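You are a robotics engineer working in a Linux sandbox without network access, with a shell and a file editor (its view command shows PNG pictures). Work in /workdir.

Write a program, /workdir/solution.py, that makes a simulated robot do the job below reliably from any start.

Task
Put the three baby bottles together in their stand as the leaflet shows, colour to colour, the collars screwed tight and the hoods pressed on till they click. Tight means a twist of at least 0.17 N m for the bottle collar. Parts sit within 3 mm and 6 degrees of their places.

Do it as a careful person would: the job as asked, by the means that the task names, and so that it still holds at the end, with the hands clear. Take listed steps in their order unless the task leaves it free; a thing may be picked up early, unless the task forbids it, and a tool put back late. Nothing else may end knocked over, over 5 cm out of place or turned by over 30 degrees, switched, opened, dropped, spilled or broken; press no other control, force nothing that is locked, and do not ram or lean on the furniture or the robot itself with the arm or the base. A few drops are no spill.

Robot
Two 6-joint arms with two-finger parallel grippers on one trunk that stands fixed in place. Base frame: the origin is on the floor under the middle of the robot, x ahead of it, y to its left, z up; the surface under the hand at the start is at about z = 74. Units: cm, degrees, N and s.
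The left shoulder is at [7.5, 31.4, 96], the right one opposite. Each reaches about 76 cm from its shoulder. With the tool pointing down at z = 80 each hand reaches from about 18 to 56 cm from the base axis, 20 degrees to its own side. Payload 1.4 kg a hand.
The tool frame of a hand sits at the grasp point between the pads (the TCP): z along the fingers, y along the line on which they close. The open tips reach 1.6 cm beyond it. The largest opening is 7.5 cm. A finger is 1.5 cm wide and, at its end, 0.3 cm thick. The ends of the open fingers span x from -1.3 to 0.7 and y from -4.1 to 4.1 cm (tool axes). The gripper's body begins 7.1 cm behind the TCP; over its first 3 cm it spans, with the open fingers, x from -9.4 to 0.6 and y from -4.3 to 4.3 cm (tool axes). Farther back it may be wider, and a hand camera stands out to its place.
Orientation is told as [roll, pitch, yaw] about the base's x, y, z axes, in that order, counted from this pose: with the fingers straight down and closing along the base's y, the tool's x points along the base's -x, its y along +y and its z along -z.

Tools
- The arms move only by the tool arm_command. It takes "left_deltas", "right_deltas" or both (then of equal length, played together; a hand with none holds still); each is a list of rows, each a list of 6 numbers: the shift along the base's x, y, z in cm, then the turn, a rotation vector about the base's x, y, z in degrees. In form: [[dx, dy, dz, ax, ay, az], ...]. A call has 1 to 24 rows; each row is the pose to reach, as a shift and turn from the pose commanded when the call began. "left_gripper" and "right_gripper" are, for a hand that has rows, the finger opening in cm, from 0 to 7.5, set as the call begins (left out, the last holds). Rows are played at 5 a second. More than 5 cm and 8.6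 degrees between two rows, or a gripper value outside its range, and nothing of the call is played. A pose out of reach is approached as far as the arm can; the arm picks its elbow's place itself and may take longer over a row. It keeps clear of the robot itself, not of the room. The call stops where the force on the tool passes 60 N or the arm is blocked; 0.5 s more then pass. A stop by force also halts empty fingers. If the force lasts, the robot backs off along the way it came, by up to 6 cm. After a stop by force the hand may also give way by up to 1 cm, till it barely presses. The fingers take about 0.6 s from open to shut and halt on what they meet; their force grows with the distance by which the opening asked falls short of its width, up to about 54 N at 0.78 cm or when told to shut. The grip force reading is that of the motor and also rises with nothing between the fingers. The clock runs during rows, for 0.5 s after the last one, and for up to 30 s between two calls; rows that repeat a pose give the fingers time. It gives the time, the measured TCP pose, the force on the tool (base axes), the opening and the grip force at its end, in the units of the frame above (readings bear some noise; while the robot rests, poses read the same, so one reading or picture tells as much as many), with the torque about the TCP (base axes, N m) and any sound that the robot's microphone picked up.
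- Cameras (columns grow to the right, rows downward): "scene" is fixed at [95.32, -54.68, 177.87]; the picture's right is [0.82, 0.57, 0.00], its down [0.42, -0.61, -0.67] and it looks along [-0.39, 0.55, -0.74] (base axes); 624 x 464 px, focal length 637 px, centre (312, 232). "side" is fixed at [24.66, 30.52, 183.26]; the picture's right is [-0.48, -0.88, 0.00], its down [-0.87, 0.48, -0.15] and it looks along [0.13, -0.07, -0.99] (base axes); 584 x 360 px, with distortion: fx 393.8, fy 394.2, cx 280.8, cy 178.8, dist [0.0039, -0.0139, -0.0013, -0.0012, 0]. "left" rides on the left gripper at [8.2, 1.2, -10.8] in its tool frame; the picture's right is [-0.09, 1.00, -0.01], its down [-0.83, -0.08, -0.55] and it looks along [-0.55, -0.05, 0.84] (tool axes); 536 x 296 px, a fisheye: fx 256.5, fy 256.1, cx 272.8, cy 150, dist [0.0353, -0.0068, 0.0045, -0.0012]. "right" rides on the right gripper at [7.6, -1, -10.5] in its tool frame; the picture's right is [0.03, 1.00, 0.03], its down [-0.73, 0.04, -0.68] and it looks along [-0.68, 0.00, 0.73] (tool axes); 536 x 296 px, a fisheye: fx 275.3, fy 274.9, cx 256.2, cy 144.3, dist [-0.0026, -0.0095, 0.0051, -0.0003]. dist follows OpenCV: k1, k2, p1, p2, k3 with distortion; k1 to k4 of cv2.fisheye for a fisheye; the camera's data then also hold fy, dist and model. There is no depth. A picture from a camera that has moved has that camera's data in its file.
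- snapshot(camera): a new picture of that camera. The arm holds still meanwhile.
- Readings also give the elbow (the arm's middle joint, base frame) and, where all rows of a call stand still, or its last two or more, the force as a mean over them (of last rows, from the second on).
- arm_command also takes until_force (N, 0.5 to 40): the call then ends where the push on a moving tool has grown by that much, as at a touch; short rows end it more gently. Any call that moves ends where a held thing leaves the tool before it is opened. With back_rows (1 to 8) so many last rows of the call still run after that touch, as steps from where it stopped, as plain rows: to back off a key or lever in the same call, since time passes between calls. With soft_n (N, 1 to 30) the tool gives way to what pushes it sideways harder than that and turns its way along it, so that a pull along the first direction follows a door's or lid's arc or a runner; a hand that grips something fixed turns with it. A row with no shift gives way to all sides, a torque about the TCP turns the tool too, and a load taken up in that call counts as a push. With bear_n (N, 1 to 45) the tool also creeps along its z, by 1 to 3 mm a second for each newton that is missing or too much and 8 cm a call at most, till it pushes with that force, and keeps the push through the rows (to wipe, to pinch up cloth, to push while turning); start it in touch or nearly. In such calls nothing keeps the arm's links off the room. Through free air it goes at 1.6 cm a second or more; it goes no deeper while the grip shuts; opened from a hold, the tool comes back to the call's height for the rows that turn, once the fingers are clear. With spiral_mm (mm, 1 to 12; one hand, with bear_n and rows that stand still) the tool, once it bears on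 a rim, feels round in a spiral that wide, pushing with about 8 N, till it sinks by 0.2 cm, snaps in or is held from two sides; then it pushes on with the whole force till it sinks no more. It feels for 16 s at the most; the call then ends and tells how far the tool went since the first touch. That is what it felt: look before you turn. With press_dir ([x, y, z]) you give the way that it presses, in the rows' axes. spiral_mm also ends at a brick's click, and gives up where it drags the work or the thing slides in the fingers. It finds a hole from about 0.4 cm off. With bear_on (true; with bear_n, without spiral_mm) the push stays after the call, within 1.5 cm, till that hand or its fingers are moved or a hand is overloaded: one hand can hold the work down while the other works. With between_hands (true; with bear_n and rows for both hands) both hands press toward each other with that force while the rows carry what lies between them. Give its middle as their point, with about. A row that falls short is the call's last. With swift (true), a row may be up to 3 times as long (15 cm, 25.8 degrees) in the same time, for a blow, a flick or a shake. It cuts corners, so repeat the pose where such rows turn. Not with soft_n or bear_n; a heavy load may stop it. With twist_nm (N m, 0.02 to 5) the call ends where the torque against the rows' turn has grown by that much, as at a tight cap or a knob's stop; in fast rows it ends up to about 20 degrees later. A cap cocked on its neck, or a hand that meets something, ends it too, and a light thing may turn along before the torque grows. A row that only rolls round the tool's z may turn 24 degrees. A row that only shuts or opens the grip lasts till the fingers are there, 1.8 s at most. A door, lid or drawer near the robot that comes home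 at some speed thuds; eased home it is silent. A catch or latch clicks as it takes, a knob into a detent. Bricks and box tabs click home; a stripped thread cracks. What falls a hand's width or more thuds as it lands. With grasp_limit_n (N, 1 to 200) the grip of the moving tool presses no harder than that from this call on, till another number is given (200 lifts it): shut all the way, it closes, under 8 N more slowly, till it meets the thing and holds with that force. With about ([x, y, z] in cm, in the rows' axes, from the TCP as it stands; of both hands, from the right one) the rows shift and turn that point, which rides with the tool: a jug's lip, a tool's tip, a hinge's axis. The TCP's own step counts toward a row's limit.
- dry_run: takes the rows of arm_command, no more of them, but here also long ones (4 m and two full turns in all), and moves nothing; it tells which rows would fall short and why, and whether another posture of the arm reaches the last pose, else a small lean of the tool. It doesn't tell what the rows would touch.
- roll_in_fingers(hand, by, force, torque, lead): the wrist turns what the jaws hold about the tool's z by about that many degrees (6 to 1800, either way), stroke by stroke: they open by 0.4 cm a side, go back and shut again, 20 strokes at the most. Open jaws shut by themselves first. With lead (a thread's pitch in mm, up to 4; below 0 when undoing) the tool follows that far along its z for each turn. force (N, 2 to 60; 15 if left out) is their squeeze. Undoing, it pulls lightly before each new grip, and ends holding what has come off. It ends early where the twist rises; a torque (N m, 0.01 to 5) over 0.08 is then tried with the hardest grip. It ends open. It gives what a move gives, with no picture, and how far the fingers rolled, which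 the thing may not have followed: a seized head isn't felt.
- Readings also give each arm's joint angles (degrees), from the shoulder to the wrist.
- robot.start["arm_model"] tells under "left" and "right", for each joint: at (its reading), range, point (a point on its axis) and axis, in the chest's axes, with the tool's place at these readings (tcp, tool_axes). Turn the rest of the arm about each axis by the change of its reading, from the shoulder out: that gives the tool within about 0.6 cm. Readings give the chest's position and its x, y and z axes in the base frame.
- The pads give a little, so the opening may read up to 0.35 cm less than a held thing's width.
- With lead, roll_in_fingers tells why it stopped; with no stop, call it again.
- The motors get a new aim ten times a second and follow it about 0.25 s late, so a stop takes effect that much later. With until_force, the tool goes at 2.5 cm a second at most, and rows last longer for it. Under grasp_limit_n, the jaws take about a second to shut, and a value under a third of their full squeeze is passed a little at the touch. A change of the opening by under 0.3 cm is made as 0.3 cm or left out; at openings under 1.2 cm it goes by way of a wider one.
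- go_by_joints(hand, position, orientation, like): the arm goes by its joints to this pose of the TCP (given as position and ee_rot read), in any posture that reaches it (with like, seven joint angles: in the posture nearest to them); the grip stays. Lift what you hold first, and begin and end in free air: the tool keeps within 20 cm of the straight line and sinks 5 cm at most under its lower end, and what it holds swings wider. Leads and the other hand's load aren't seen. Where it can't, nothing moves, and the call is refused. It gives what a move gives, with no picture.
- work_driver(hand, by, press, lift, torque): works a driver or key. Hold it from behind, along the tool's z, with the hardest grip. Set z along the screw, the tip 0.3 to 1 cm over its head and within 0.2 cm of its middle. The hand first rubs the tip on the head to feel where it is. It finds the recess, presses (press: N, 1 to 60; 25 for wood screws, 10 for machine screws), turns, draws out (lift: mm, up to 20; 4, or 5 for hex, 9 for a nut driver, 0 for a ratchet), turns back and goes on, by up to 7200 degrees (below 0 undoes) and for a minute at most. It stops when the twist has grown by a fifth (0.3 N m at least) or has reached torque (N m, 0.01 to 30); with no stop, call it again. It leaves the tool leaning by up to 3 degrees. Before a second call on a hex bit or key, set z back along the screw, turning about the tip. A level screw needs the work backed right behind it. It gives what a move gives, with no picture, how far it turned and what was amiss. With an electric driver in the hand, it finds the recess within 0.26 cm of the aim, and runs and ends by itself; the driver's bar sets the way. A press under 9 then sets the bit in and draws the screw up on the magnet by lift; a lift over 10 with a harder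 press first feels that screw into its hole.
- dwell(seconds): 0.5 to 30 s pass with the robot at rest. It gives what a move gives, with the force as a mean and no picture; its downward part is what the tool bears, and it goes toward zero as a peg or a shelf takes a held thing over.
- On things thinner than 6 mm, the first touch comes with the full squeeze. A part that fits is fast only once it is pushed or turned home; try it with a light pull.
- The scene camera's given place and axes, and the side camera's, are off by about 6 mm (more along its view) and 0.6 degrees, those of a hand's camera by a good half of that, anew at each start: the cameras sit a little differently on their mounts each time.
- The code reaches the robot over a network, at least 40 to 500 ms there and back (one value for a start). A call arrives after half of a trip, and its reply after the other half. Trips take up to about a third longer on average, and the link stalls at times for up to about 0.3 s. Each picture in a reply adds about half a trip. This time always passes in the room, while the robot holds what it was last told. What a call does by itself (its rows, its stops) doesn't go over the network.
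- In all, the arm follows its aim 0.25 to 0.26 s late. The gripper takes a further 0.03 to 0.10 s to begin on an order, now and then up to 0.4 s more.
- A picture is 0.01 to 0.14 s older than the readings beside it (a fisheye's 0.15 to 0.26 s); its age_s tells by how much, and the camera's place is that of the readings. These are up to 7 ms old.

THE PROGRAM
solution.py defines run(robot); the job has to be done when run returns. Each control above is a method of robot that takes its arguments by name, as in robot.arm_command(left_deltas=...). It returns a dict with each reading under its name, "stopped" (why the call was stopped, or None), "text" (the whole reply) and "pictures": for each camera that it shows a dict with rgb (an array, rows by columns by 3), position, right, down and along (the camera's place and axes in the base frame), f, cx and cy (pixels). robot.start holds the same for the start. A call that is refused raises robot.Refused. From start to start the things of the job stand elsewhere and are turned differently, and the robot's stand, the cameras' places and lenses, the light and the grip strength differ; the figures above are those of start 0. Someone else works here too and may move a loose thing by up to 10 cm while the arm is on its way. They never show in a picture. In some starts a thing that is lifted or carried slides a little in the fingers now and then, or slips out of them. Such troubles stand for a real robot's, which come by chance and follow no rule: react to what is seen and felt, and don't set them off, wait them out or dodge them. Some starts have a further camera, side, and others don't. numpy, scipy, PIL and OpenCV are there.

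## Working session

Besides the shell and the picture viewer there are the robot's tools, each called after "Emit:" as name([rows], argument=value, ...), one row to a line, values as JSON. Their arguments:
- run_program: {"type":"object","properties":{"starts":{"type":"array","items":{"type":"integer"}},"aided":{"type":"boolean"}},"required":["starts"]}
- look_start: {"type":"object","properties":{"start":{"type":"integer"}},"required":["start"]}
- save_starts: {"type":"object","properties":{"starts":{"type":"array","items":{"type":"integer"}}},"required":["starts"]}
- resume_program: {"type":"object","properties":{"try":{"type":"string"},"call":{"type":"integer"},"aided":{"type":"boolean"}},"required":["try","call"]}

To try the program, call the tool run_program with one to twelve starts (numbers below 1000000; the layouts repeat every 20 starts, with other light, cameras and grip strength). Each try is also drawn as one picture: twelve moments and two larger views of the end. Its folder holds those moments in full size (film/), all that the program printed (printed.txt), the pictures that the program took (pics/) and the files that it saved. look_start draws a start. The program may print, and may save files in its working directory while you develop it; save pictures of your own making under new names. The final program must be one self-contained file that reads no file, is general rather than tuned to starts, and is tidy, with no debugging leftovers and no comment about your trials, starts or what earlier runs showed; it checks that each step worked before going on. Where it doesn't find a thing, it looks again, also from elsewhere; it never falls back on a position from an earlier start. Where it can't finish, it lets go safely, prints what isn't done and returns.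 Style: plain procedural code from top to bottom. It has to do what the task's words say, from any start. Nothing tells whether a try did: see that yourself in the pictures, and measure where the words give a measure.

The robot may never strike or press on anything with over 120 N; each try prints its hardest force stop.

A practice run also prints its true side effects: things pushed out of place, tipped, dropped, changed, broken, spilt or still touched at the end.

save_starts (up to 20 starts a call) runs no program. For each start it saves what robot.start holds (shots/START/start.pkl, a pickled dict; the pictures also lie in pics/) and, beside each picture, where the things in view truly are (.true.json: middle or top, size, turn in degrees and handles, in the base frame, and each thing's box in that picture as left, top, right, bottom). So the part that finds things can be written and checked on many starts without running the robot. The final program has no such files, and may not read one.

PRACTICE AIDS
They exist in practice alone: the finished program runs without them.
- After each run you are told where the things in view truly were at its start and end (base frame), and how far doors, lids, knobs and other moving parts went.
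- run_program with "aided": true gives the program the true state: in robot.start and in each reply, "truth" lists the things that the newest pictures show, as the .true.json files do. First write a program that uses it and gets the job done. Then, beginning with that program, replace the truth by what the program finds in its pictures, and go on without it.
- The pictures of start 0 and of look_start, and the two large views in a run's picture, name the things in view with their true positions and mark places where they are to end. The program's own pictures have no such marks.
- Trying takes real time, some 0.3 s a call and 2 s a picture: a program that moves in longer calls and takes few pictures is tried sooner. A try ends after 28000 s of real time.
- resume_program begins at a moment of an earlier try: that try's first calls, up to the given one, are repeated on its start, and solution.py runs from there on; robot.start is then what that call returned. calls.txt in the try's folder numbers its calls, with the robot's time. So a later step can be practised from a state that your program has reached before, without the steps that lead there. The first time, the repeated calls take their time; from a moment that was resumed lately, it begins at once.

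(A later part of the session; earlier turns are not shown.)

```bash
cd /workdir; cat dev/hooks.py dev/run_dev.py dev/mk.sh dev/replay.py dev/det.py dev/survey_data.py dev/fake.py dev/sum.sh dev/lg.sh dev/ed.py
```

```text
# ---------------- dev hooks
import pickle, time, os, traceback, copy, builtins
np.set_printoptions(precision=2,suppress=True,linewidth=200)
KIND={'bottle collar':'collar','bottle hood':'hood','latex teat':'teat','vent tube':'vent','vented baby bottle':'bottle','bottle stand':'stand'}
MID={'collar':1.05,'hood':2.42,'teat':1.9,'vent':-3.6,'bottle':6.1,'stand':1.7}
DEV=dict(n=0,tape=[],depth=0,truth=None,t0=time.time())
def log(*a):
    with open('log.txt','a') as f: builtins.print('[%d %.0f]'%(DEV['n'],LINK['now']['t'] if 'now' in LINK else 0)+' '*DEV['depth'],*a,file=f)
def extra(S):
    return [l for l in S['text'].split('\n') if not any(l.startswith(k) for k in ('t:','left_','right_','chest','left joints','right joints'))]
def slim(r):
    r=dict(r); r['pictures']={c:{k:v for k,v in p.items() if k!='rgb'} for c,p in (r.get('pictures') or {}).items()}; return r
class Tap:
    def __init__(s,r): s._r=r; s.start=r.start; s.Refused=r.Refused; DEV['truth']=r.start.get('truth') or DEV['truth']; DEV.setdefault('z0',([t['foot_top_z'][0] for t in r.start.get('truth') or [] if t['name']=='bottle stand']+[74])[0]); DEV['tape'].append(('start',{},slim(r.start),DEV['n']))
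    def __getattr__(s,name):
        def f(**k):
            try: r=getattr(s._r,name)(**k)
            except s.Refused as e: log('   !! REFUSED',name,e); DEV['tape'].append((name,k,None,DEV['n'])); raise
            DEV['n']+=1
            DEV['tape'].append((name,k,slim(r),DEV['n']))
            if r.get('truth'): DEV['truth']=r['truth']
            if name!='snapshot' and (r.get('stopped') or extra(r)): log('   !!',name,extra(r))
            return r
        return f
def save(): pickle.dump(DEV['tape'],open('tape.pkl','wb'))
def checkpoint():
    os.makedirs('ck',exist_ok=True); DEV['done']=set(DONE); pickle.dump((ARM,THINGS,BELIEF,BOXES,STACKS,{k:slim(v) if k=='now' else v for k,v in LINK.items() if k!='robot'},{k:v for k,v in DEV.items() if k not in('tape','t0')}),open('ck/%d.pkl'%DEV['n'],'wb'))
def restore(blob,robot):
    A,Th,B,X,S,L,D=pickle.loads(blob); ARM.update(A); THINGS.extend(Th); BELIEF.update(B); BOXES.update(X); STACKS.update(S); LINK.update(L); DEV.update(D); DEV['depth']=0; DONE.update(D.get('done',()))
    for t in THINGS:
        if 'gripped' not in t: t['gripped']=bool(t['holder']) and (t['kind']!='bottle' or len(held_by(t['holder']))==1)
    LINK['robot']=Tap(robot); LINK['now']=robot.start if 't' in robot.start else LINK['now']
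def tv(th):
    L=[t for t in DEV['truth'] or [] if KIND.get(t['name'])==th['kind']]
    if not L: return None
    a,A=world_pose(th); m=a+A[:,2]*MID[th['kind']]+DEV['z0']*UP; t=min(L,key=lambda t:np.linalg.norm(np.array(t['centre'])-m)); return t,m-t['centre']
def short(th): return th['colour'][0]+th['kind'][:3]
def tr(th):
    a,A=world_pose(th); x=tv(th); s='%s at %s tilt %.1f'%(short(th),a,np.degrees(np.arccos(min(1,A[2,2]))))
    if x: s+=' err %s truetilt %d'%(x[1],x[0]['tilt'])
    if th['holder']: s+=' inhand %s %.1f'%(th['at'],np.degrees(grip_pitch(th)))
    return s
def state(h):
    p,R=hand_pose(h); n=LINK['now']
    return '%s tcp %s F %s M %s w %.2f g %.1f'%(h,p,n[h+'_force'],n[h+'_moment'],n[h+'_gripper_width'],n[h+'_grip_force'])
def overlay(shot,tag='',sc=2,write=True):
    im=cv2.resize(shot['rgb'][...,::-1],None,fx=sc,fy=sc,interpolation=cv2.INTER_CUBIC); S=in_sight(shot,THINGS)
    for th,o,a in S:
        if unit(o+2*a[:,2])[2]<.3: continue
        for u in project(shot,visible_edges(shot,th,o,a,S)[0]): cv2.circle(im,tuple(np.round((u+.5)*sc-.5).astype(int)),1,{True:(0,0,255),False:(255,0,255),None:(255,255,0)}[th.get('seen')],-1)
    if write:
        os.makedirs('ov',exist_ok=True); cv2.imwrite('ov/%04d_%s%s.jpg'%(DEV['n'],shot['hand'],tag),im,[cv2.IMWRITE_JPEG_QUALITY,90])
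    return im
def fmt(x):
    if isinstance(x,dict): return short(x) if 'colour' in x else '{}'
    if isinstance(x,float): return '%.2f'%x
    if isinstance(x,np.ndarray): return str(x) if x.ndim==1 else 'R'
    if isinstance(x,(tuple,list)): return '('+' '.join(map(fmt,x))+')'
    return str(x)
def trace(nm,after=None,ck=False):
    if nm not in globals(): return
    fn=globals()[nm]
    def f(*a,**k):
        if ck and not DEV.get('replay'): checkpoint(); save()
        log(nm,*map(fmt,a),'real %.0f cpu %.0f'%(time.time()-DEV['t0'],time.process_time()) if ck else ''); DEV['depth']+=1
        try:
            r=fn(*a,**k)
            if after: log('->',after(r,*a))
            return r
        except Trouble as e:
            if not getattr(e,'logged',0): e.logged=1; log('TROUBLE',e,*[tr(x) for x in a if isinstance(x,dict) and 'index' in x])
            raise
        finally: DEV['depth']-=1
    globals()[nm]=f
_look=look
def look(hand,shot=None):
    s=_look(hand,shot)
    if DEV.get('overlay'): overlay(s)
    if any(t['shown'] for t in THINGS): log('look',hand[0],' '.join('%s:%s%.0f'%(short(t),{True:'',False:'X',None:'?'}[t['seen']],100*t['match']) for t in THINGS if t['seen'] is not None or t['match']),*['| '+tr(t) for t in held_by(hand)[:1]])
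    return s
trace('fit_part',ck=True)
for nm in ('pick','put_down'): trace(nm,lambda r,h,t,*a:tr(t))
trace('take_hold',lambda r,h,t,*a:tr(t)+' '+state(h))
for nm in ('lower','screw_down','tighten','press_home'): trace(nm,lambda r,t,c,*a:tr(t)+' seat %s '%seat(c,t['kind'])+state('left')+' || '+' '.join('%s%s'%(short(x),tv(x)[1]) for x in STACKS[c] if tv(x)))
trace('check_seated',lambda r,t,c,*a:tr(t))
trace('twist',lambda r,*a:str(r)+state('left')+state('right'))
trace('meeting_place',lambda r,*a:fmt(r))
trace('survey')
trace('find_lost',lambda r,*a:' '.join('%s:%s'%(short(t),'%.1f'%np.linalg.norm(tv(t)[1]) if t['shown'] and tv(t) else '-' if t['shown'] else 'LOST') for t in THINGS))
_fih=find_in_hand
def find_in_hand(shot,thing):
    a,p,m=thing['at'].copy(),grip_pitch(thing),thing['match']; r=_fih(shot,thing)
    log('SLID' if not r or np.abs(thing['at']-a).max()>.12 or abs(grip_pitch(thing)-p)>.03 else 'refit',r,'%.2f->%.2f'%(m,thing['match']),thing['at']-a,'%.1f'%np.degrees(grip_pitch(thing)-p),tr(thing)); return r
_settle=settle
def settle(hand,point,axes,within,lever=PAD,movable=1):
    def e(): p,R=hand_pose(hand); return p+R@lever-point-axes@lever
    e0,n=e(),DEV['n']; _settle(hand,point,axes,within,lever,movable)
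    if DEV['n']>n: log('settle',within,DEV['n']-n,e0,e())
_run,_work=run,work
def run(robot):
  g=globals(); g['print']=lambda *a:log('NOTE',*a)
  try:
    if 'STATE' in g:
        import base64,zlib; keep={k:g[k] for k in('take_shot','observe_fingers','work')}
        def first():
            g.update(keep)
            if g.get('FRESH'): return work()
            while steps_left(): fit_part(*steps_left()[0])
        g.update(begin=lambda r:restore(zlib.decompress(base64.b64decode(STATE)),robot),take_shot=lambda h:0,observe_fingers=lambda s:0,work=first); _run(robot)
    else: _run(Tap(robot))
    log('DONE' if not steps_left() else 'NOTE unfinished','real %.0f'%(time.time()-DEV['t0']))
  except Exception: log(traceback.format_exc()[-900:])
  finally: save(); del g['print']
#!/bin/bash
cd /workdir; cat src/[a-y]_*.py dev/hooks.py "$@" > solution.py; python3 -c "import ast;ast.parse(open('solution.py').read())"
"""state_at(run,n): replay the run's own solution.py up to (not including) call n; load(blob) gives a namespace of the present sources with that state."""
import sys,os,pickle,glob,cv2,numpy as np,base64,zlib
sys.path.insert(0,'/workdir/dev')
from mont import mont
W='/workdir/'
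def rundir(run): return glob.glob(W+'runs/'+run)[0] if 'start' in run else glob.glob(W+'runs/%03d_start%s'%(int(run.split('/')[0]),run.split('/')[1] if '/' in run else '*'))[0]
_T={}
def tape(run):
    d=rundir(run)
    if d not in _T:
        T=pickle.load(open(d+'/tape.pkl','rb')); F=sorted(glob.glob(d+'/pics/*.png'),key=lambda f:int(os.path.basename(f).split('_')[0]))
        for name,k,r,n in T:
            for c,p in ((r or {}).get('pictures') or {}).items():
                f=next((f for f in F if f.endswith('_%s.png'%c)),None)
                if f: F.remove(f); p['file']=f
        _T[d]=T
    return _T[d]
def full(r):
    r=dict(r); r['pictures']={c:dict(p,rgb=np.ascontiguousarray(cv2.imread(p['file'])[...,::-1])) for c,p in r['pictures'].items()}; return r
class Stop(BaseException): pass
class Robot:
    class Refused(Exception): pass
    def __init__(s,T,stop,i=0): s.T=T; s.i=i; s.stop=stop; s.start={**[t[2] for t in T[:i+1] if t[2] and 't' in t[2]][-1],**full(T[i][2])}
    def __getattr__(s,name):
        def f(**k):
            if s.i+1>=len(s.T) or s.T[s.i+1][3]>=s.stop: raise Stop()
            s.i+=1; nm,kk,r,n=s.T[s.i]
            if nm!=name: print('DIVERGED at',n,nm,name); raise Stop()
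            if r is None: raise s.Refused('refused')
            return full(r)
        return f
def space(src):
    ns={'__name__':'sol'}; os.makedirs(W+'tmp/rp',exist_ok=True); os.chdir(W+'tmp/rp')
    open('log.txt','w').close()
    open(W+'tmp/rp/sol.py','w').write(src); exec(compile(src,W+'tmp/rp/sol.py','exec'),ns); ns['save']=lambda:None; return ns
def state_at(run,n):
    d=rundir(run); T=tape(run); ns=space(open(d+'/solution.py').read()); i=0
    cks=[c for c in sorted(int(os.path.basename(f)[:-4]) for f in glob.glob(d+'/ck/*.pkl')) if c<n]
    if cks: ns['STATE']=base64.b64encode(zlib.compress(open(d+'/ck/%d.pkl'%cks[-1],'rb').read())); i=max(j for j,t in enumerate(T) if t[3]==cks[-1] and t[2])
    ck=ns['checkpoint']; ns['checkpoint']=lambda:None; ns['overlay']=lambda *a,**k:None
    try: ns['run'](Robot(T,n,i))
    except Stop: pass
    ck(); return open('ck/%d.pkl'%ns['DEV']['n'],'rb').read()
def source(): return ''.join(open(f).read() for f in sorted(glob.glob(W+'src/[a-y]_*.py'))+[W+'dev/hooks.py'])
def at(run,n,stop=10**9):
    """present sources, with the state just before call n; the robot replays from there"""
    blob=state_at(run,n); T=tape(run); ns=space(source()); i=max(j for j,t in enumerate(T) if t[3]==n-1 and t[2]); ns['restore'](blob,Robot(T,stop,i)); ns['DEV']['overlay']=False; ns['DEV']['replay']=True
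    return type('NS',(),{'__getattr__':lambda s,k:ns[k],'ns':ns})()
if __name__=='__main__':
    # replay.py RUN N -> tmp/state.py for resume_program(call=N)
    open(W+'tmp/state.py','w').write('STATE=%r\n'%base64.b64encode(zlib.compress(state_at(sys.argv[1],int(sys.argv[2])+1))))
import sys,time; sys.path.insert(0,'/workdir/dev')
from replay import *
ns=space(source()); globals().update(ns); rv=ns['review']; un=ns['unclaimed']
for a in sys.argv[1:]:
    st,shots,A,Th,B=pickle.load(open(W+'tmp/sv/%s.pkl'%a,'rb')); V=[]; U=[]
    ns['review']=lambda s:(V.append(rv(s)),V[-1])[1]
    def unclaimed(s,k,c):
        r=un(s,k,c); w=(r[0]-LEAST_LIKENESS[k])**2; sup=(np.linalg.norm(r[1][:,None]-r[1],axis=2)<3)@w+w
        ok=np.array([any(t['kind']==k and t['colour']==c and np.linalg.norm(t['at']-p)<6 for t in Th) for p in r[1]],bool); U.append((sup[ok].max(initial=0),sup[~ok].max(initial=0))); return r
    ns['unclaimed']=unclaimed
    begin(type('R',(),{'start':st})())
    for s in shots[:2]: observe_fingers(develop(s))
    shots=[develop(s) for s in shots[2:]]; find_lost(shots)
    e=[min(np.linalg.norm((t['at']-u['at'])[:2]) for u in Th if (u['kind'],u['colour'])==(t['kind'],t['colour'])) for t in THINGS]
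    print(a,'max %.1f'%max(e),*['%s e%.1f v%d s%.2f/%.2f;'%(short(t),x,v,*u) for t,x,v,u in zip(THINGS,e,V[-1],U) if x>2 or v<3 or (t['kind']!='stand' and u[0]<max(.3,2*u[1]))],''.join(c[0] for c in sorted(COLOURS,key=lambda c:seat(c,'bottle')[1])) if the_stand()['shown'] else '')
if len(sys.argv)==2: mont([overlay(look(s['hand'],s),sc=1,write=False) for s in shots[:9]],W+'tmp/m.jpg',3)
"""cache the first survey of aided runs: tmp/sv/S.pkl = (start, shots, None, true things, None)"""
import sys; sys.path.insert(0,'/workdir/dev')
from replay import *
for run in sys.argv[1:]:
    d=rundir(run); T=tape(run); ns=space(open(d+'/solution.py').read()); shots=[]; dv=ns['develop']
    def develop(s): shots.append(dict(s)); return dv(s)
    def stop(*a): raise Stop()
    ns['develop']=develop; ns['review']=stop; R=Robot(T,10**9)
    try: ns['run'](R)
    except Stop: pass
    Th=[]
    for t in R.start['truth']:
        k=ns['KIND'].get(t['name'])
        if k: Th.append(dict(kind=k,colour='tan' if k in('teat','stand') else ns['COLOURS'][sum(x['kind']==k for x in Th)],at=np.r_[t['centre'][:2],10.05*(k=='vent')]))
    pickle.dump((R.start,shots,None,Th,None),open(W+'tmp/sv/%s.pkl'%run.split('/')[1],'wb'))
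# kinematic stand-in: checks planning offline on a saved start (no pictures)
import sys,os,pickle,json,numpy as np
os.makedirs('/workdir/tmp/fake',exist_ok=True)
def go(s):
    os.chdir('/workdir'); ns={'__name__':'sol'}; exec(compile(open('solution.py').read(),'/workdir/solution.py','exec'),ns); Rot=ns['Rotation']
    S=pickle.load(open(f'shots/{s}/start.pkl','rb')); T=[]
    import glob
    L=[json.load(open(f))['things'] for f in glob.glob(f'shots/{s}/pics/*.true.json')]; T=[t for t in max(L,key=lambda l:sum(t['name'] in ns['KIND'] for t in l))]
    for l in L: T+=[t for t in l if not any(t.get('centre')==u.get('centre') for u in T)]
    S['truth']=T; os.chdir('tmp/fake')
    if os.path.exists('log.txt'): os.remove('log.txt')
    now={k:v for k,v in S.items() if k not in('pictures','truth')}; now['text']='t:'; now['stopped']=None
    class R:
        start=S; Refused=type('Refused',(Exception,),{})
        def arm_command(s,**k):
            now.pop('heard',None)
            for h in ('left','right'):
                if h+'_deltas' in k:
                    rows=np.array(k[h+'_deltas']); assert len(rows)<=24; A=np.vstack([np.zeros(6),rows]); Rs=Rot.from_rotvec(A[:,3:],degrees=True)
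                    assert np.linalg.norm(np.diff(A[:,:3],axis=0),axis=1).max()<5 and np.degrees((Rs[1:]*Rs[:-1].inv()).magnitude()).max()<8.6
                    now[h+'_position']=list(np.array(now[h+'_position'])+rows[-1,:3]); now[h+'_ee_rot']=list((Rs[-1]*Rot.from_euler('xyz',now[h+'_ee_rot'],degrees=True)).as_euler('xyz',degrees=True)); now['t']+=len(rows)*.2+.7
                    if h+'_gripper' in k:
                        g=k[h+'_gripper']
                        if g==0:
                            p=ns['hand_pose'](h)[0]; th=min([t for t in ns['THINGS'] if t['kind']!='stand'],key=lambda t:np.linalg.norm(ns['world_pose'](t)[0]+[0,0,ns['GRIP'][t['kind']][0]+1.6]-p)); g=ns['GRIP'][th['kind']][1]
                        now[h+'_gripper_width']=g
            now['left_moment']=[0,0,.6]
            if abs(now['left_gripper_width']-2)<.01 and ns['hand_pose']('left')[0][2]<18.5: now['heard']='snap'
            return dict(now)
        def dwell(s,**k): return dict(now)
    def _look(h,shot=None):
        for t in ns['THINGS']:
            t['seen']=True; t['match']=1
            if t['kind']=='stand': ns['BOXES']['stand']=(t['at'],t['axes'],ns['STAND_SIZE']*[-1,-1,0],ns['STAND_SIZE'])
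    def find_all():
        if ns['the_stand']()['shown']: return
        for a in (7,-7,0): ns['survey'](ns['HANDS'],a)
        for t in T:
            k=ns['KIND'].get(t['name'])
            if k:
                th=[x for x in ns['THINGS'] if x['kind']==k and not x['shown']][0]
                ns['put_thing'](th,np.r_[t['centre'][:2],10.05 if k=='vent' else 0],ns['about'](2,np.radians(t['yaw'])) if k=='stand' else np.eye(3),[.1]*6); th['holes']=dict(zip(ns['COLOURS'],(-8.5,0,8.5)))
        ns['find_lost']([]); _look('left')
    ns['find_all']=find_all; ns['settle']=lambda h,p,R,*a:ns['go'](h,p,R)
    ns['look']=_look; ns['take_shot']=lambda h:None; ns['observe_fingers']=lambda s:None; ns['DEAD_BAND']=ns['DEAD_BAND']*0; ns['checkpoint']=ns['save']=lambda:None
    bd=ns['bearing_down']; ns['bearing_down']=lambda h,q,f: bd(h,q,f) if now['left_gripper_width']==2 else q
    ns['run'](R()); os.rename('log.txt',f'log{s}.txt'); L=open(f'log{s}.txt').read().split('\n')
    print(s,' '.join('%s%s:%.0f'%(l.split()[3][0].upper(),l.split()[4],np.degrees(float(l.split()[6]))) for l in L if ' pick ' in l)); print('   ',[l[:90] for l in L if 'TROUBLE' in l][:3],L[-2] if 'DONE' in L[-2] or 'unfin' in L[-2] else '\n'.join(L[-9:]))
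for s in sys.argv[1:]: go(int(s))
#!/bin/bash
# sum.sh RUN: troubles per start
for d in $(ls -dv /workdir/runs/$(printf %03d $1)_start*); do echo "== ${d##*/}"; grep "TROUBLE\|SLID\|DONE\|heard\|REFUSED\|FALLEN\|Error\|NOTE" $d/log.txt | grep -v "Trying again\|Not done\|heard: snap'\]" | sed 's/; the commanded pose is now the measured one//; s/truetilt/tt/' | cut -c1-${2:-170} | head -${3:-8}; done
#!/bin/bash
# lg.sh RUN/START FROM TO [WIDTH]
awk -v a=$2 -v b=$3 '{n=substr($1,2)+0} n>=a&&n<=b' /workdir/runs/$(printf %03d ${1%/*})_start${1#*/}/log.txt | sed 's/truetilt/tt/g; s/; the commanded pose is now the measured one//; s/  */ /g' | cut -c1-${4:-200}
import re
class Ed:
    """small helper for editing the sources"""
    def __init__(s,n): s.p='/workdir/src/%s.py'%n if '/' not in n else n; s.s=open(s.p).read()
    def __enter__(s): return s
    def __exit__(s,t,*a):
        if t is None: open(s.p,'w').write(s.s)
    def rep(s,a,b):
        assert s.s.count(a)==1,(s.s.count(a),a); s.s=s.s.replace(a,b)
    def span(s,name):
        a=re.search(r'^def %s\('%name,s.s,re.M).start(); m=re.search(r'\n\n\n|\n*\Z',s.s[a:]); return a,a+m.start()
    def fn(s,name,text):
        a,b=s.span(name); s.s=s.s[:a]+text.strip('\n')+s.s[b:] if text.strip() else s.s[:a]+s.s[b+3:]
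    def after(s,name,text):
        a,b=s.span(name); s.s=s.s[:b]+'\n\n\n'+text.strip('\n')+s.s[b:]
```

```bash
cd /workdir && bash dev/sum.sh 28 200 14
```

```text
== 028_start12
[129 170]       !! arm_command ['heard: crack']
[149 190]       !! arm_command ['heard: crack']
[157 202]   SLID False 0.64->0.64 [0. 0. 0.] 0.0 yven at [46.25 20.22 14.52] tilt 0.9 err [-1.29 -0.39  0.22] tt 0 inhand [0.43 0.   1.9 ] 24.2
[157 202]   TROUBLE the yellow vent has slipped out yven at [46.29 20.28 13.3 ] tilt 0.0 err [-1.31 -0.32 -1.  ] tt 0
[167 213]    SLID True 0.00->0.81 [ 0.09  0.03 -0.37] -4.7 yven at [46.13 20.22 13.29] tilt 4.3 err [-1.   -0.31  0.3 ] tt 0 inhand [0.21 0.03 1.64] 5.6
[186 232]       !! arm_command ['heard: crack']
[202 250]   SLID True 0.54->0.55 [ 0.01 -0.02 -0.12] -11.1 pven at [40.71 13.71 13.67] tilt 11.1 err [-0.67 -0.69  0.44] tt 1 inhand [ 0.23 -0.03  1.86] 1.9
[214 263]   SLID True 0.59->0.89 [ 0.25 -0.02 -0.26] -0.4 ttea at [30.01 -8.38  4.23] tilt 0.5 err [-1.4  -0.17  0.13] tt 0 inhand [0.3  0.01 2.34] 9.4
[251 299]   SLID True 0.60->0.91 [ 0.27  0.06 -0.22] 0.0 ttea at [50.54  1.01  3.87] tilt 2.4 err [-1.39 -0.42  0.07] tt 1 inhand [0.51 0.02 2.48] 19.5
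[283 332]   SLID True 0.75->0.86 [ 0.17 -0.   -0.18] 2.3 ttea at [40.62 13.98 16.07] tilt 3.3 err [-1.49 -0.18  0.16] tt 1 inhand [0.67 0.02 1.71] 25.9
[296 341]      !! arm_command ['heard: thud']
[305 350]   TROUBLE the tan teat does not sit in its place ttea at [40.67 13.75 13.47] tilt 0.0 err [-7.03 -6.85  0.27] tt 0
[314 359]    SLID False 0.39->0.39 [0. 0. 0.] 0.0 ttea at [40.65 13.76 13.39] tilt 0.1 err [-7.05 -6.84  0.19] tt 0 inhand [0.15 0.   2.45] 10.1
[314 359]    TROUBLE the tan teat is not in the jaws ttea at [0.15 0.   2.45] tilt 169.9 err [-48.78  -9.3   -0.52] tt 111
== 028_start13
[244 296]   SLID True 0.16->0.96 [ 0.19 -0.    0.3 ] -1.5 ttea at [43.02 -1.42  3.8 ] tilt 0.8 err [-0.8  -0.01  0.1 ] tt 1 inhand [0.36 0.01 2.57] 8.6
[270 324]   SLID True 0.50->0.96 [ 0.2   0.02 -0.08] 1.7 ttea at [56.85 -1.72  3.49] tilt 2.5 err [-0.77 -0.06 -0.01] tt 1 inhand [0.81 0.01 2.21] 31.6
[420 518]   TROUBLE the green bottle does not go down gbot at [45.53 29.63  3.26] tilt 1.2 err [-0.7  -0.17 -0.04] tt 1 inhand [ 4.01 -0.06 12.14] 19.6
[682 875]   TROUBLE the pink bottle does not sit in its place pbot at [48.64 13.02  0.78] tilt 0.0 err [-0.56 -0.08 -0.02] tt 0
[760 971]   TROUBLE the green hood is not where it was ghoo at [ 32.06 -20.01   0.  ] tilt 0.1 err [1.16 5.39 0.02] tt 0
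[901 1160]   SLID True 0.85->0.91 [ 0.03 -0.01  0.09] 2.9 phoo at [48.3  13.18 18.38] tilt 3.4 err [-0.58 -0.2  -0.  ] tt 0 inhand [ 0.32 -0.01  3.1 ] 12.7
[919 1181] DONE real 1696
== 028_start15
[253 287]    SLID True 0.58->0.56 [0.   0.01 0.12] 3.9 ttea at [ 33.02 -15.54  -0.28] tilt 6.5 err [ 0.93 -0.13 -0.29] tt 0 inhand [-0.13 -0.    2.17] 24.1
[299 342]   SLID True 0.69->0.85 [ 0.11 -0.03 -0.12] 0.6 ttea at [48.98  9.98 16.6 ] tilt 1.2 err [0.69 0.32 0.4 ] tt 1 inhand [ 0.51 -0.    2.18] 15.0
[708 892]   SLID True 0.53->0.96 [ 0.09  0.   -0.28] -0.4 ghoo at [47.12 26.73 18.01] tilt 0.9 err [0.55 0.24 0.03] tt 1 inhand [ 0.39 -0.02  2.83] 10.7
[790 977] DONE real 1424
== 028_start16
[246 356]   SLID True 0.72->0.78 [ 0.08  0.02 -0.14] -0.7 yven at [47.85 57.07 19.25] tilt 0.6 err [-0.42  0.19  0.05] tt 1 inhand [0.75 0.01 1.96] 24.9
[270 386]   SLID True 0.73->0.79 [ 0.1   0.01 -0.14] -0.6 pven at [47.27 63.42 19.49] tilt 0.7 err [-0.39  0.14 -0.01] tt 1 inhand [0.6  0.01 1.76] 28.4
[301 425]   SLID True 0.87->0.95 [ 0.04 -0.01  0.02] 2.7 ttea at [49.   31.41 16.53] tilt 3.0 err [-0.    0.33 -0.07] tt 0 inhand [0.   0.   2.13] 12.4
[322 451]   SLID True 0.74->0.82 [ 0.18  0.02 -0.11] 5.4 ttea at [46.11 23.76 16.52] tilt 5.2 err [-0.03  0.21 -0.09] tt 0 inhand [0.18 0.03 2.26] 15.3
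[890 1257] DONE real 1779
== 028_start17
[801 1267] NOTE unfinished real 1257
== 028_start18
[175 245]   SLID True 0.74->0.81 [-0.03  0.01 -0.11] 3.1 yven at [42.59 27.01 22.49] tilt 3.6 err [-0.63  0.45  0.19] tt 0 inhand [0.78 0.03 1.91] 41.2
[226 304]   SLID True 0.71->0.91 [ 0.13  0.03 -0.08] 1.1 ttea at [41.49 35.2  16.44] tilt 1.5 err [-0.06  0.29 -0.06] tt 0 inhand [0.05 0.02 2.26] 12.0
[253 341]   SLID True 0.16->0.68 [-0.07 -0.    0.43] 0.1 ttea at [43.1  27.18 15.68] tilt 0.5 err [ 0.21  0.37 -0.12] tt 1 inhand [-0.06  0.01  2.55] 9.8
[385 529]  SLID False 0.84->0.84 [0. 0. 0.] 0.0 gcol at [41.67 35.   15.52] tilt 1.2 err [0.09 0.38 0.07] tt 1 inhand [0.71 0.03 1.93] 30.1
[385 529]  TROUBLE the green collar has slipped out
[395 545]    TROUBLE the jaws did not shut on the green bottle gbot at [42.05 35.14  0.91] tilt 0.9 err [-0.14  0.56 -0.09] tt 8
[437 609]   TROUBLE the green bottle is not where it was gbot at [41.96 35.28  0.74] tilt 0.8 err [-1.12  1.2  -0.46] tt 20
[479 673]   TROUBLE the green bottle is not where it was gbot at [41.95 35.29  0.74] tilt 0.8 err [-1.23  1.2  -0.56] tt 21
[521 737]   TROUBLE the green bottle is not where it was gbot at [41.95 35.29  0.74] tilt 0.8 err [-1.33  1.31 -0.56] tt 22
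[563 801]   TROUBLE the green bottle is not where it was gbot at [41.95 35.29  0.74] tilt 0.8 err [-1.43  1.31 -0.66] tt 23
[605 864]   TROUBLE the green bottle is not where it was gbot at [41.95 35.29  0.74] tilt 0.8 err [-1.43  1.41 -0.66] tt 24
[606 867] NOTE unfinished real 1132
== 028_start19
[801 1195] NOTE unfinished real 1149
== 028_start22
[801 1119] NOTE unfinished real 1115
== 028_start26
[123 188]   TROUBLE the pink bottle does not go down pbot at [42.58 14.52  2.06] tilt 0.5 err [ 0.29 -0.23 -0.04] tt 0 inhand [1.14 0.09 8.54] 10.4
[136 200]   TROUBLE the pink bottle does not go down pbot at [42.49 14.46  2.09] tilt 0.1 err [ 0.2  -0.24 -0.11] tt 0 inhand [1.18 0.05 8.53] 10.7
[172 239]   SLID True 0.75->0.79 [ 0.07  0.01 -0.13] -1.6 gven at [54.04 52.37 19.11] tilt 1.2 err [ 0.21 -0.41  0.01] tt 0 inhand [0.83 0.   1.84] 28.6
[292 383]   SLID True 0.55->0.75 [ 0.2   0.   -0.15] 4.6 ttea at [47.75 20.93 15.84] tilt 5.6 err [ 0.23 -0.21  0.13] tt 1 inhand [ 0.78 -0.01  2.08] 27.0
[300 391]   SLID True 0.56->0.72 [ 0.01 -0.01  0.04] 2.7 ttea at [48.02 21.   14.57] tilt 2.3 err [ 0.3  -0.31  0.06] tt 3 inhand [ 0.81 -0.02  2.13] 31.1
[330 438]   TROUBLE the tan teat is not where it was ttea at [30.92  4.05  0.  ] tilt 0.0 err [-1.08 -6.95  0.  ] tt 0
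[558 778]   SLID True 0.58->0.74 [ 0.16 -0.01 -0.17] 0.4 ycol at [47.84 21.05 13.87] tilt 0.8 err [ 0.03 -0.24  0.12] tt 1 inhand [0.47 0.   1.87] 10.1
[575 798]  TROUBLE the yellow collar does not go over the neck
[597 822]  TROUBLE the yellow collar does not go over the neck
[616 845]  TROUBLE the yellow collar does not go over the neck
[644 876]  TROUBLE the yellow collar does not go over the neck
[666 901]  TROUBLE the yellow collar does not go over the neck
[682 921]  TROUBLE the yellow collar does not go over the neck
[702 944]  TROUBLE the yellow collar does not go over the neck
== 028_start28
[110 188]    TROUBLE the left arm fell short of a pose ybot at [24.05 33.45 -0.  ] tilt 0.1 err [-0.34 -0.16 -0.  ] tt 0
[155 256]    TROUBLE the left arm fell short of a pose ybot at [23.99 33.45 -0.  ] tilt 0.1 err [-0.41 -0.16 -0.  ] tt 0
[200 325]    TROUBLE the left arm fell short of a pose ybot at [23.97 33.43 -0.  ] tilt 0.1 err [-0.42 -0.17 -0.  ] tt 0
[245 394]    TROUBLE the left arm fell short of a pose ybot at [23.96 33.43 -0.  ] tilt 0.1 err [-0.42 -0.17 -0.  ] tt 0
[479 690]   SLID True 0.58->0.84 [ 0.31  0.   -0.24] 2.8 ttea at [48.11 22.47 15.76] tilt 4.1 err [-0.25 -0.45 -0.14] tt 1 inhand [0.06 0.01 2.37] 13.1
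[795 1157]   TROUBLE the yellow bottle does not go down ybot at [48.94 22.14  2.21] tilt 0.5 err [-0.3  -0.44  0.01] tt 0 inhand [ 0.59 -0.02 12.6 ] 3.4
[796 1157] SLID True 0.82->0.88 [-0.06  0.01 -0.11] -5.4 ycol at [48.84 22.19 13.2 ] tilt 3.1 err [-0.41 -0.39  0.14] tt 0 inhand [-0.03  0.01  1.64] 0.8
[798 1162]   SLID True 0.38->0.90 [0.81 0.04 0.09] 3.9 ybot at [48.49 23.07  4.04] tilt 4.4 err [-0.27 -0.48  0.12] tt 5 inhand [ 0.44 -0.04 12.57] 2.4
[963 1396]   TROUBLE the pink bottle does not sit in its place pbot at [48.17 13.78  0.78] tilt 0.0 err [-0.53 -0.62 -0.02] tt 0
[1163 1671] DONE real 2255
```

```bash
cd /workdir && ls runs/028_start12 runs/028_start12/film; cat runs/028_start12/printed.txt | head -40; cat dev/calls.py dev/rel.py dev/ins.py dev/ms.py dev/ov.py dev/mont.py; df -h /workdir | tail -1
```

```text
runs/028_start12:
calls.txt
ck
film
film.png
log.txt
pics
printed.txt
solution.py
tape.pkl

runs/028_start12/film:
00_0s.png
01_36s.png
02_104s.png
03_145s.png
04_205s.png
05_285s.png
06_356s.png
07_497s.png
08_685s.png
09_846s.png
10_1004s.png
11_1164s.png
import sys; sys.path.insert(0,'/workdir/dev')
from replay import *
np.set_printoptions(precision=2,suppress=True,linewidth=200)
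for name,k,r,n in tape(sys.argv[1]):
    if int(sys.argv[2])<=n<=int(sys.argv[3]):
        if name=='snapshot' or not r: print(n,name,k); continue
        h=sys.argv[4] if len(sys.argv)>4 else 'right' if 'right_deltas' in k or k.get('hand')=='right' else 'left'
        print(n,'%.1f'%r['t'],name[:3],h[0],' '.join('%s=%s'%(a[:8],'%dx%s'%(len(v),np.array(v[-1])) if 'deltas' in a else v) for a,v in k.items() if a not in('position','orientation','like','hand')),'| p',r[h+'_position'],'F',r[h+'_force'],'M',r[h+'_moment'],'w',r[h+'_gripper_width'],'g',r[h+'_grip_force'],r.get('heard') or '',(r['stopped'] or '')[:60])
import sys; sys.path.insert(0,'/workdir/dev')
from replay import *
# rel.py RUN FROM TO X Y NAME...: true centre (mm from X,Y; z over table) and tilt of the named things near X Y, when changed
T=tape(sys.argv[1]); z0=[t for t in T[0][2]['truth'] if t['name']=='bottle stand'][0]['foot_top_z'][0]; at=np.array(sys.argv[4:6],float); last={}
for name,k,r,n in T:
    if r and r.get('truth') and int(sys.argv[2])<=n<=int(sys.argv[3]):
        o=[]
        for nm in sys.argv[6:]:
            L=sorted([t for t in r['truth'] if t['name'].endswith(nm) and np.linalg.norm(t['centre'][:2]-at)<4],key=lambda t:np.linalg.norm(t['centre'][:2]-at))
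            if L:
                t=L[0]; v='%s(%.0f,%.0f,%.1f/%d)'%(nm[:2],*(10*(t['centre'][:2]-at)),t['centre'][2]-z0,t['tilt'])
                if v!=last.get(nm): o.append(v); last[nm]=v
        if 'left_gripper' in k: o.append('w%.2f'%r['left_gripper_width'])
        if o: print(n,*o,end='; ')
print()
import sys,re; sys.path.insert(0,'/workdir/dev')
from replay import *
# ins.py RUN kind: per insertion, true height over seat and sideways offset from the part below at each call of the last approach
N={'col':('bottle collar','latex teat',12.67),'tea':('latex teat','vent tube',15.07),'hoo':('bottle hood','bottle collar',15.37),'bot':('vented baby bottle',None,6.88)}[sys.argv[2]]
for d in sorted(glob.glob(W+'runs/%03d_*'%int(sys.argv[1]))):
    L=open(d+'/log.txt').read().split('\n'); T={t[3]:t for t in tape(os.path.basename(d)) if t[2]}; z0=[t for t in T[0][2]['truth'] if t['name']=='bottle stand'][0]['foot_top_z'][0]; print(d[-2:],end=': ')
    for l in L:
        m=re.match(r'\[(\d+) \d+\] +-> .%s .* seat \[(.*?)\]'%sys.argv[2],l)
        if m and float(l.split(' w ')[1].split()[0])<5:
            n=int(m[1]); seat=np.array(m[2].split(),float); o=[]
            if any(re.match(r'\[%d \d+\] +tighten'%n,x) for x in L): continue
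            for k in (n-1,n,n+1,n+4):
                g=lambda nm:min([np.array(t['centre']) for t in T[k][2]['truth'] if t['name']==nm] or [np.zeros(3)],key=lambda c:np.linalg.norm(c[:2]-seat[:2]))
                a,b=g(N[0]),g(N[1]); o.append('%.1f(%.0f,%.0f)'%(a[2]-z0-N[2],*(10*(a-b)[:2])))
            print(' '.join(o),end=' | ')
    print()
import sys,re,glob,collections
# ms.py RUN...: lowest matches of the part being worked on, per stage
S=collections.defaultdict(list)
for r in sys.argv[1:]:
  for d in glob.glob('/workdir/runs/%03d_*'%int(r)):
    cur=None
    for l in open(d+'/log.txt'):
        w=l.split()
        if len(w)<4: continue
        if w[2] in('pick','take_hold','put_down'): cur=(w[2],w[4])
        if w[2] in('lower','check_seated','tighten'): cur=(w[2],w[3])
        if w[2] in('survey','recover'): cur=None
        if w[2]=='look' and cur:
            m=[int(x) for x in re.findall(cur[1]+r':[X?]?(\d+)',l)]
            if cur[1]!='ttea' or len(m)==1: S[cur[1][1:],'held' if '|' in l else cur[0]].append((m[0] if m else -1,'%d/%s:%s'%(int(r),d.split('start')[1],w[0][1:])))
for k in sorted(S): v=sorted(S[k]); print(k,len(v),'none',sum(x[0]<0 for x in v),'med',v[len(v)//2][0],*['%d@%s'%x for x in v if x[0]>=0][:4])
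import sys; sys.path.insert(0,'/workdir/dev')
from replay import *
# ov.py RUN:N ... : overlays of those looks with the present sources -> tmp/m.jpg
ims=[]
for a in sys.argv[1:]:
    run,n=a.split(':'); n=int(n); s=at(run,n); h=[t for t in tape(run) if t[3]==n][0][1]['camera']
    im=s.overlay(s.look(h),sc=1.5,write=False); cv2.putText(im,a,(3,14),0,.5,(0,0,255),1); ims.append(im)
mont(ims,'/workdir/tmp/m.jpg',2)
import cv2,sys,numpy as np,glob,os
def mont(files,out,cols=3,scale=1.0,crop=None):
    ims=[]
    for f in files:
        i=cv2.imread(f) if isinstance(f,str) else f
        if crop: i=i[crop[1]:crop[3],crop[0]:crop[2]]
        i=cv2.resize(i,None,fx=scale,fy=scale,interpolation=cv2.INTER_CUBIC)
        if isinstance(f,str): cv2.putText(i,os.path.basename(f)[:-4],(3,14),0,0.5,(0,0,255),1)
        ims.append(i)
    h=max(i.shape[0] for i in ims); w=max(i.shape[1] for i in ims)
    rows=(len(ims)+cols-1)//cols
    M=np.zeros((rows*h,cols*w,3),np.uint8)
    for k,i in enumerate(ims): M[k//cols*h:k//cols*h+i.shape[0],k%cols*w:k%cols*w+i.shape[1]]=i
    cv2.imwrite(out,M)
if __name__=='__main__':
    mont(sys.argv[4:],sys.argv[1],int(sys.argv[2]),float(sys.argv[3]))
/dev/vda        252G  3.7G   78G   5% /
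```

```bash
cd /workdir && bash dev/lg.sh 28/26 535 625 230; python3 dev/rel.py 28/26 540 625 47.85 21.25 collar teat
```

```text
[535 750] look l gcol:94 ttea:81 ttea:77
[537 752] look l gcol:97 ttea:79 ttea:81
[539 753] look l gcol:97 ttea:76 ttea:78 gbot:91
[539 753] -> gbot at [53.42 27.67 0.78] tilt 0.0 err [ 0.52 -0.23 -0.02] tt 0
[539 753] fit_part collar yellow real 1064 cpu 62
[539 753] pick left ycol 0.30 0.17 
[541 758] look l ycol:99 pcol:99 ghoo:99 yhoo:100 phoo:100 pbot:85
[541 758] take_hold left ycol 0.30 0.17 
[543 760] look l ycol:91 ghoo:95 yhoo:100 pbot:87
[545 763] look l ycol:74 ghoo:95 yhoo:100 pbot:85 | ycol at [38.94 -0.55 0.07] tilt 0.2 err [ 0.24 -0.25 0.12] tt 0 inhand [0.29 0.01 2.06] 10.1
[545 763] -> ycol at [38.94 -0.55 0.07] tilt 0.2 err [ 0.24 -0.25 0.12] tt 0 inhand [0.29 0.01 2.06] 10.1 left tcp [38.87 -0.6 2.15] F [0.0, -0.5, 0.9] M [0.01, 0.01, 0.03] w 4.35 g 59.8
[547 765] look l ycol:66 pcol:98 ghoo:100 yhoo:100 pbot:87 | ycol at [38.91 -0.53 3.01] tilt 0.3 err [ 0.21 -0.23 0.06] tt 0 inhand [0.28 0.01 2.07] 9.9
[547 765] -> ycol at [38.91 -0.53 3.01] tilt 0.3 err [ 0.21 -0.23 0.06] tt 0 inhand [0.28 0.01 2.07] 9.9
[547 765] lower ycol yellow 
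[549 769] look l gcol:100 ycol:70 pcol:100 ghoo:100 yhoo:100 ttea:77 ttea:?53 ttea:71 gbot:80 ybot:?19 | ycol at [47.99 21.16 17.27] tilt 0.7 err [ 0.3 -0.24 0.12] tt 1 inhand [0.28 0.01 2.06] 9.9
[550 770] settle 0.25 1 [ 0.07 0.08 -0.75] [ 0.1 0.09 -0.33]
[552 772] look l gcol:?48 ycol:69 ghoo:100 yhoo:100 ttea:75 ttea:?49 gbot:?41 ybot:67 pbot:88 tsta:83 | ycol at [48. 21. 13.92] tilt 1.1 err [ 0.38 -0.29 0.17] tt 0 inhand [0.3 0.01 2.04] 9.8
[557 778] settle 0.08 5 [-0.18 -0.02 0.17] [-0.06 0.03 0.02]
[558 778] look l gcol:?32 ycol:58 ghoo:100 yhoo:100 ttea:88 ttea:?55 gbot:?38 ybot:71 pbot:91 | ycol at [48.04 21.02 13.74] tilt 1.1 err [ 0.22 -0.28 -0.01] tt 1 inhand [0.3 0.01 2.04] 9.7
[558 778] SLID True 0.58->0.74 [ 0.16 -0.01 -0.17] 0.4 ycol at [47.84 21.05 13.87] tilt 0.8 err [ 0.03 -0.24 0.12] tt 1 inhand [0.47 0. 1.87] 10.1
[559 779] settle 0.08 1 [-0.35 0.03 0.13] [-0. -0.04 0.1 ]
[572 792] settle 0.11 13 [ 0.18 -0.09 0.92] [ 0.14 -0.08 0.55]
[573 793] -> ycol at [48.18 21. 13.39] tilt 0.7 err [ 0.06 -0.2 0.14] tt 1 inhand [0.47 0. 1.87] 10.1 seat [48.01 21.06 11.62] left tcp [48.28 20.97 15.31] F [3.8, -0.2, 7.3] M [-0.04, 0.26, -0.01] w 4.35 g 60.1 || ybot[ 0.33 -0.2
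[575 798] TROUBLE the yellow collar does not go over the neck
[575 798] NOTE Trying again: the yellow collar does not go over the neck.
[576 798] look l gcol:96 ycol:72 yhoo:100 phoo:97 ttea:?54 ttea:84 ybot:?31 pbot:66 | ycol at [47.88 21. 13.53] tilt 0.4 err [0.29 0. 0.18] tt 1 inhand [0.47 0. 1.88] 10.2
[576 798] fit_part collar yellow real 1138 cpu 64
[576 798] lower ycol yellow 
[578 801] look l gcol:?52 ycol:63 pcol:100 ghoo:100 yhoo:80 ttea:78 ttea:X24 ttea:57 gbot:50 ybot:48 | ycol at [48.09 21.05 17.98] tilt 0.2 err [ 0.19 -0.25 0.23] tt 1 inhand [0.47 0. 1.88] 10.3
[580 803] look l gcol:86 ycol:64 ghoo:85 yhoo:61 ttea:85 ttea:59 gbot:83 ybot:?21 pbot:87 tsta:?30 | ycol at [47.82 21.08 13.7 ] tilt 0.3 err [ 0.12 -0.22 0.15] tt 0 inhand [0.47 0. 1.87] 10.3
[586 810] settle 0.08 6 [-0.31 0.01 -0.05] [ 0.08 -0.01 -0.01]
[587 810] look l gcol:93 ycol:73 ghoo:100 ttea:88 ttea:81 gbot:81 ybot:?21 | ycol at [48.21 21.05 13.76] tilt 1.3 err [ 0.08 -0.24 0.21] tt 1 inhand [0.47 0. 1.87] 10.3
[594 817] settle 0.11 7 [ 0.26 -0.06 0.84] [ 0.16 -0.08 0.54]
[595 818] -> ycol at [48.13 21.06 13.4 ] tilt 0.6 err [ 0.12 -0.24 0.15] tt 0 inhand [0.47 0. 1.87] 10.3 seat [47.95 21.11 11.62] left tcp [48.23 21.02 15.33] F [2.9, 0.6, 7.7] M [0.0, 0.21, -0.02] w 4.35 g 59.9 || ybot[ 0.28 -0.2
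[597 822] TROUBLE the yellow collar does not go over the neck
[597 822] NOTE Trying again: the yellow collar does not go over the neck.
[598 822] look l gcol:98 ycol:72 yhoo:100 phoo:97 ttea:84 ttea:75 ybot:?38 pbot:82 | ycol at [47.8 21.14 13.53] tilt 0.6 err [0.21 0.04 0.18] tt 1 inhand [0.47 0. 1.88] 10.3
[598 822] fit_part collar yellow real 1195 cpu 64
[598 822] lower ycol yellow 
[600 826] look l gcol:?36 ycol:60 pcol:100 ghoo:100 yhoo:100 ttea:75 ttea:?40 ttea:65 gbot:49 ybot:47 | ycol at [48.15 21.09 17.77] tilt 0.2 err [ 0.14 -0.21 0.32] tt 1 inhand [0.47 0. 1.88] 10.3
[600 826] refit True 0.60->0.70 [-0.1 -0. 0.08] 0.2 ycol at [48.25 21.07 17.71] tilt 0.3 err [ 0.26 -0.24 0.26] tt 1 inhand [ 0.37 -0. 1.96] 10.6
[601 828] settle 0.25 1 [ 0.34 -0.05 -0.31] [-0.02 0.01 0.05]
[603 829] look l gcol:74 ycol:63 ghoo:100 yhoo:100 ttea:67 ttea:?38 gbot:60 ybot:60 pbot:90 tsta:88 | ycol at [47.84 21.08 13.72] tilt 0.9 err [ 0.12 -0.31 0.17] tt 1 inhand [ 0.38 -0. 1.94] 10.3
[607 834] settle 0.08 4 [-0.28 0.02 -0.03] [-0. -0. 0.1]
[608 834] look l gcol:82 ycol:60 ghoo:100 ttea:84 ttea:?50 gbot:72 ybot:66 pbot:90 tsta:90 | ycol at [48.1 21.08 13.87] tilt 1.4 err [ 0.08 -0.22 0.12] tt 1 inhand [ 0.38 -0. 1.94] 10.2
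[613 839] settle 0.11 5 [ 0.16 -0.02 0.95] [ 0.15 -0.03 0.54]
[614 840] -> ycol at [48.1 21.06 13.42] tilt 0.9 err [ 0.18 -0.24 0.17] tt 0 inhand [ 0.38 -0. 1.94] 10.2 seat [47.94 21.1 11.62] left tcp [48.1 21.05 15.4 ] F [5.3, -0.4, 10.7] M [-0.03, 0.22, 0.03] w 4.35 g 59.8 || ybot[ 0.3 -0.
[616 845] TROUBLE the yellow collar does not go over the neck
[616 845] NOTE Trying again: the yellow collar does not go over the neck.
[617 845] look l gcol:98 ycol:63 yhoo:98 phoo:97 ttea:89 ttea:79 ybot:67 pbot:80 | ycol at [48.03 21.02 13.5 ] tilt 0.7 err [ 0.23 -0.07 0.15] tt 0 inhand [ 0.39 -0. 1.94] 10.2
[617 845] fit_part collar yellow real 1243 cpu 65
[617 845] lower ycol yellow 
[619 848] look l gcol:?46 ycol:64 pcol:92 ghoo:100 yhoo:100 ttea:82 ttea:?51 ttea:60 gbot:50 ybot:?22 | ycol at [48.18 20.98 17.93] tilt 0.3 err [ 0.18 -0.21 0.18] tt 1 inhand [ 0.39 -0. 1.94] 10.3
[620 850] settle 0.25 1 [ 0.25 -0.12 -0.09] [ 0.15 -0.02 -0.12]
[622 851] look l gcol:94 ycol:72 ghoo:98 yhoo:100 ttea:77 ttea:?39 gbot:77 ybot:62 pbot:88 tsta:89 | ycol at [47.86 21.07 13.76] tilt 0.5 err [ 0.16 -0.22 0.11] tt 0 inhand [0.39 0. 1.94] 10.3
540 te(-1,1,15.1/0) w6.16; 544 w4.35; 548 co(-1,1,18.2/1); 550 co(-1,1,18.7/1); 551 co(-1,1,14.9/0); 552 co(-2,1,14.8/0); 553 co(-1,1,14.8/0); 555 co(-1,1,14.8/1); 559 co(2,-1,14.8/1); 560 co(2,-1,14.5/1) te(-1,1,15.0/0); 561 co(2,-1,14.4/1); 573 co(2,-1,14.3/1) te(-1,1,14.9/0); 574 co(-2,-2,14.4/0) te(-4,1,15.0/0); 575 co(-2,-2,14.4/1); 577 co(0,1,18.7/1) te(-4,1,15.1/0); 578 co(0,1,18.8/1); 579 co(-1,1,14.6/0); 581 co(0,1,14.6/1); 584 co(4,-1,14.6/1) te(-1,-1,15.1/1); 586 co(2,1,14.6/1) te(-2,-1,15.1/0); 588 co(2,1,14.4/1) te(-2,-1,15.0/0); 589 co(1,1,14.4/1); 590 co(1,1,14.4/0); 595 co(1,1,14.3/0) te(-2,-1,14.9/0); 596 co(-2,-1,14.3/1) te(-4,1,14.9/1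); 597 co(-2,-1,14.4/1) te(-4,1,15.0/1); 598 te(-4,-1,15.0/0); 599 co(1,1,18.5/1) te(-4,-1,15.1/0); 601 co(-2,1,18.9/0); 602 co(-1,1,14.6/1); 604 co(0,1,14.7/1); 607 co(1,1,14.8/1); 609 co(0,1,14.4/0) te(-4,-1,15.0/0); 614 co(0,1,14.3/0) te(-4,-1,14.9/0); 615 co(-1,-1,14.3/0) te(-4,1,14.9/0); 616 co(-1,-1,14.4/0) te(-4,1,15.0/0); 618 co(1,-1,18.8/1) te(-4,1,15.1/0); 620 co(0,1,18.8/1); 621 co(-1,1,14.7/0); 623 co(0,1,14.5/0); 
```

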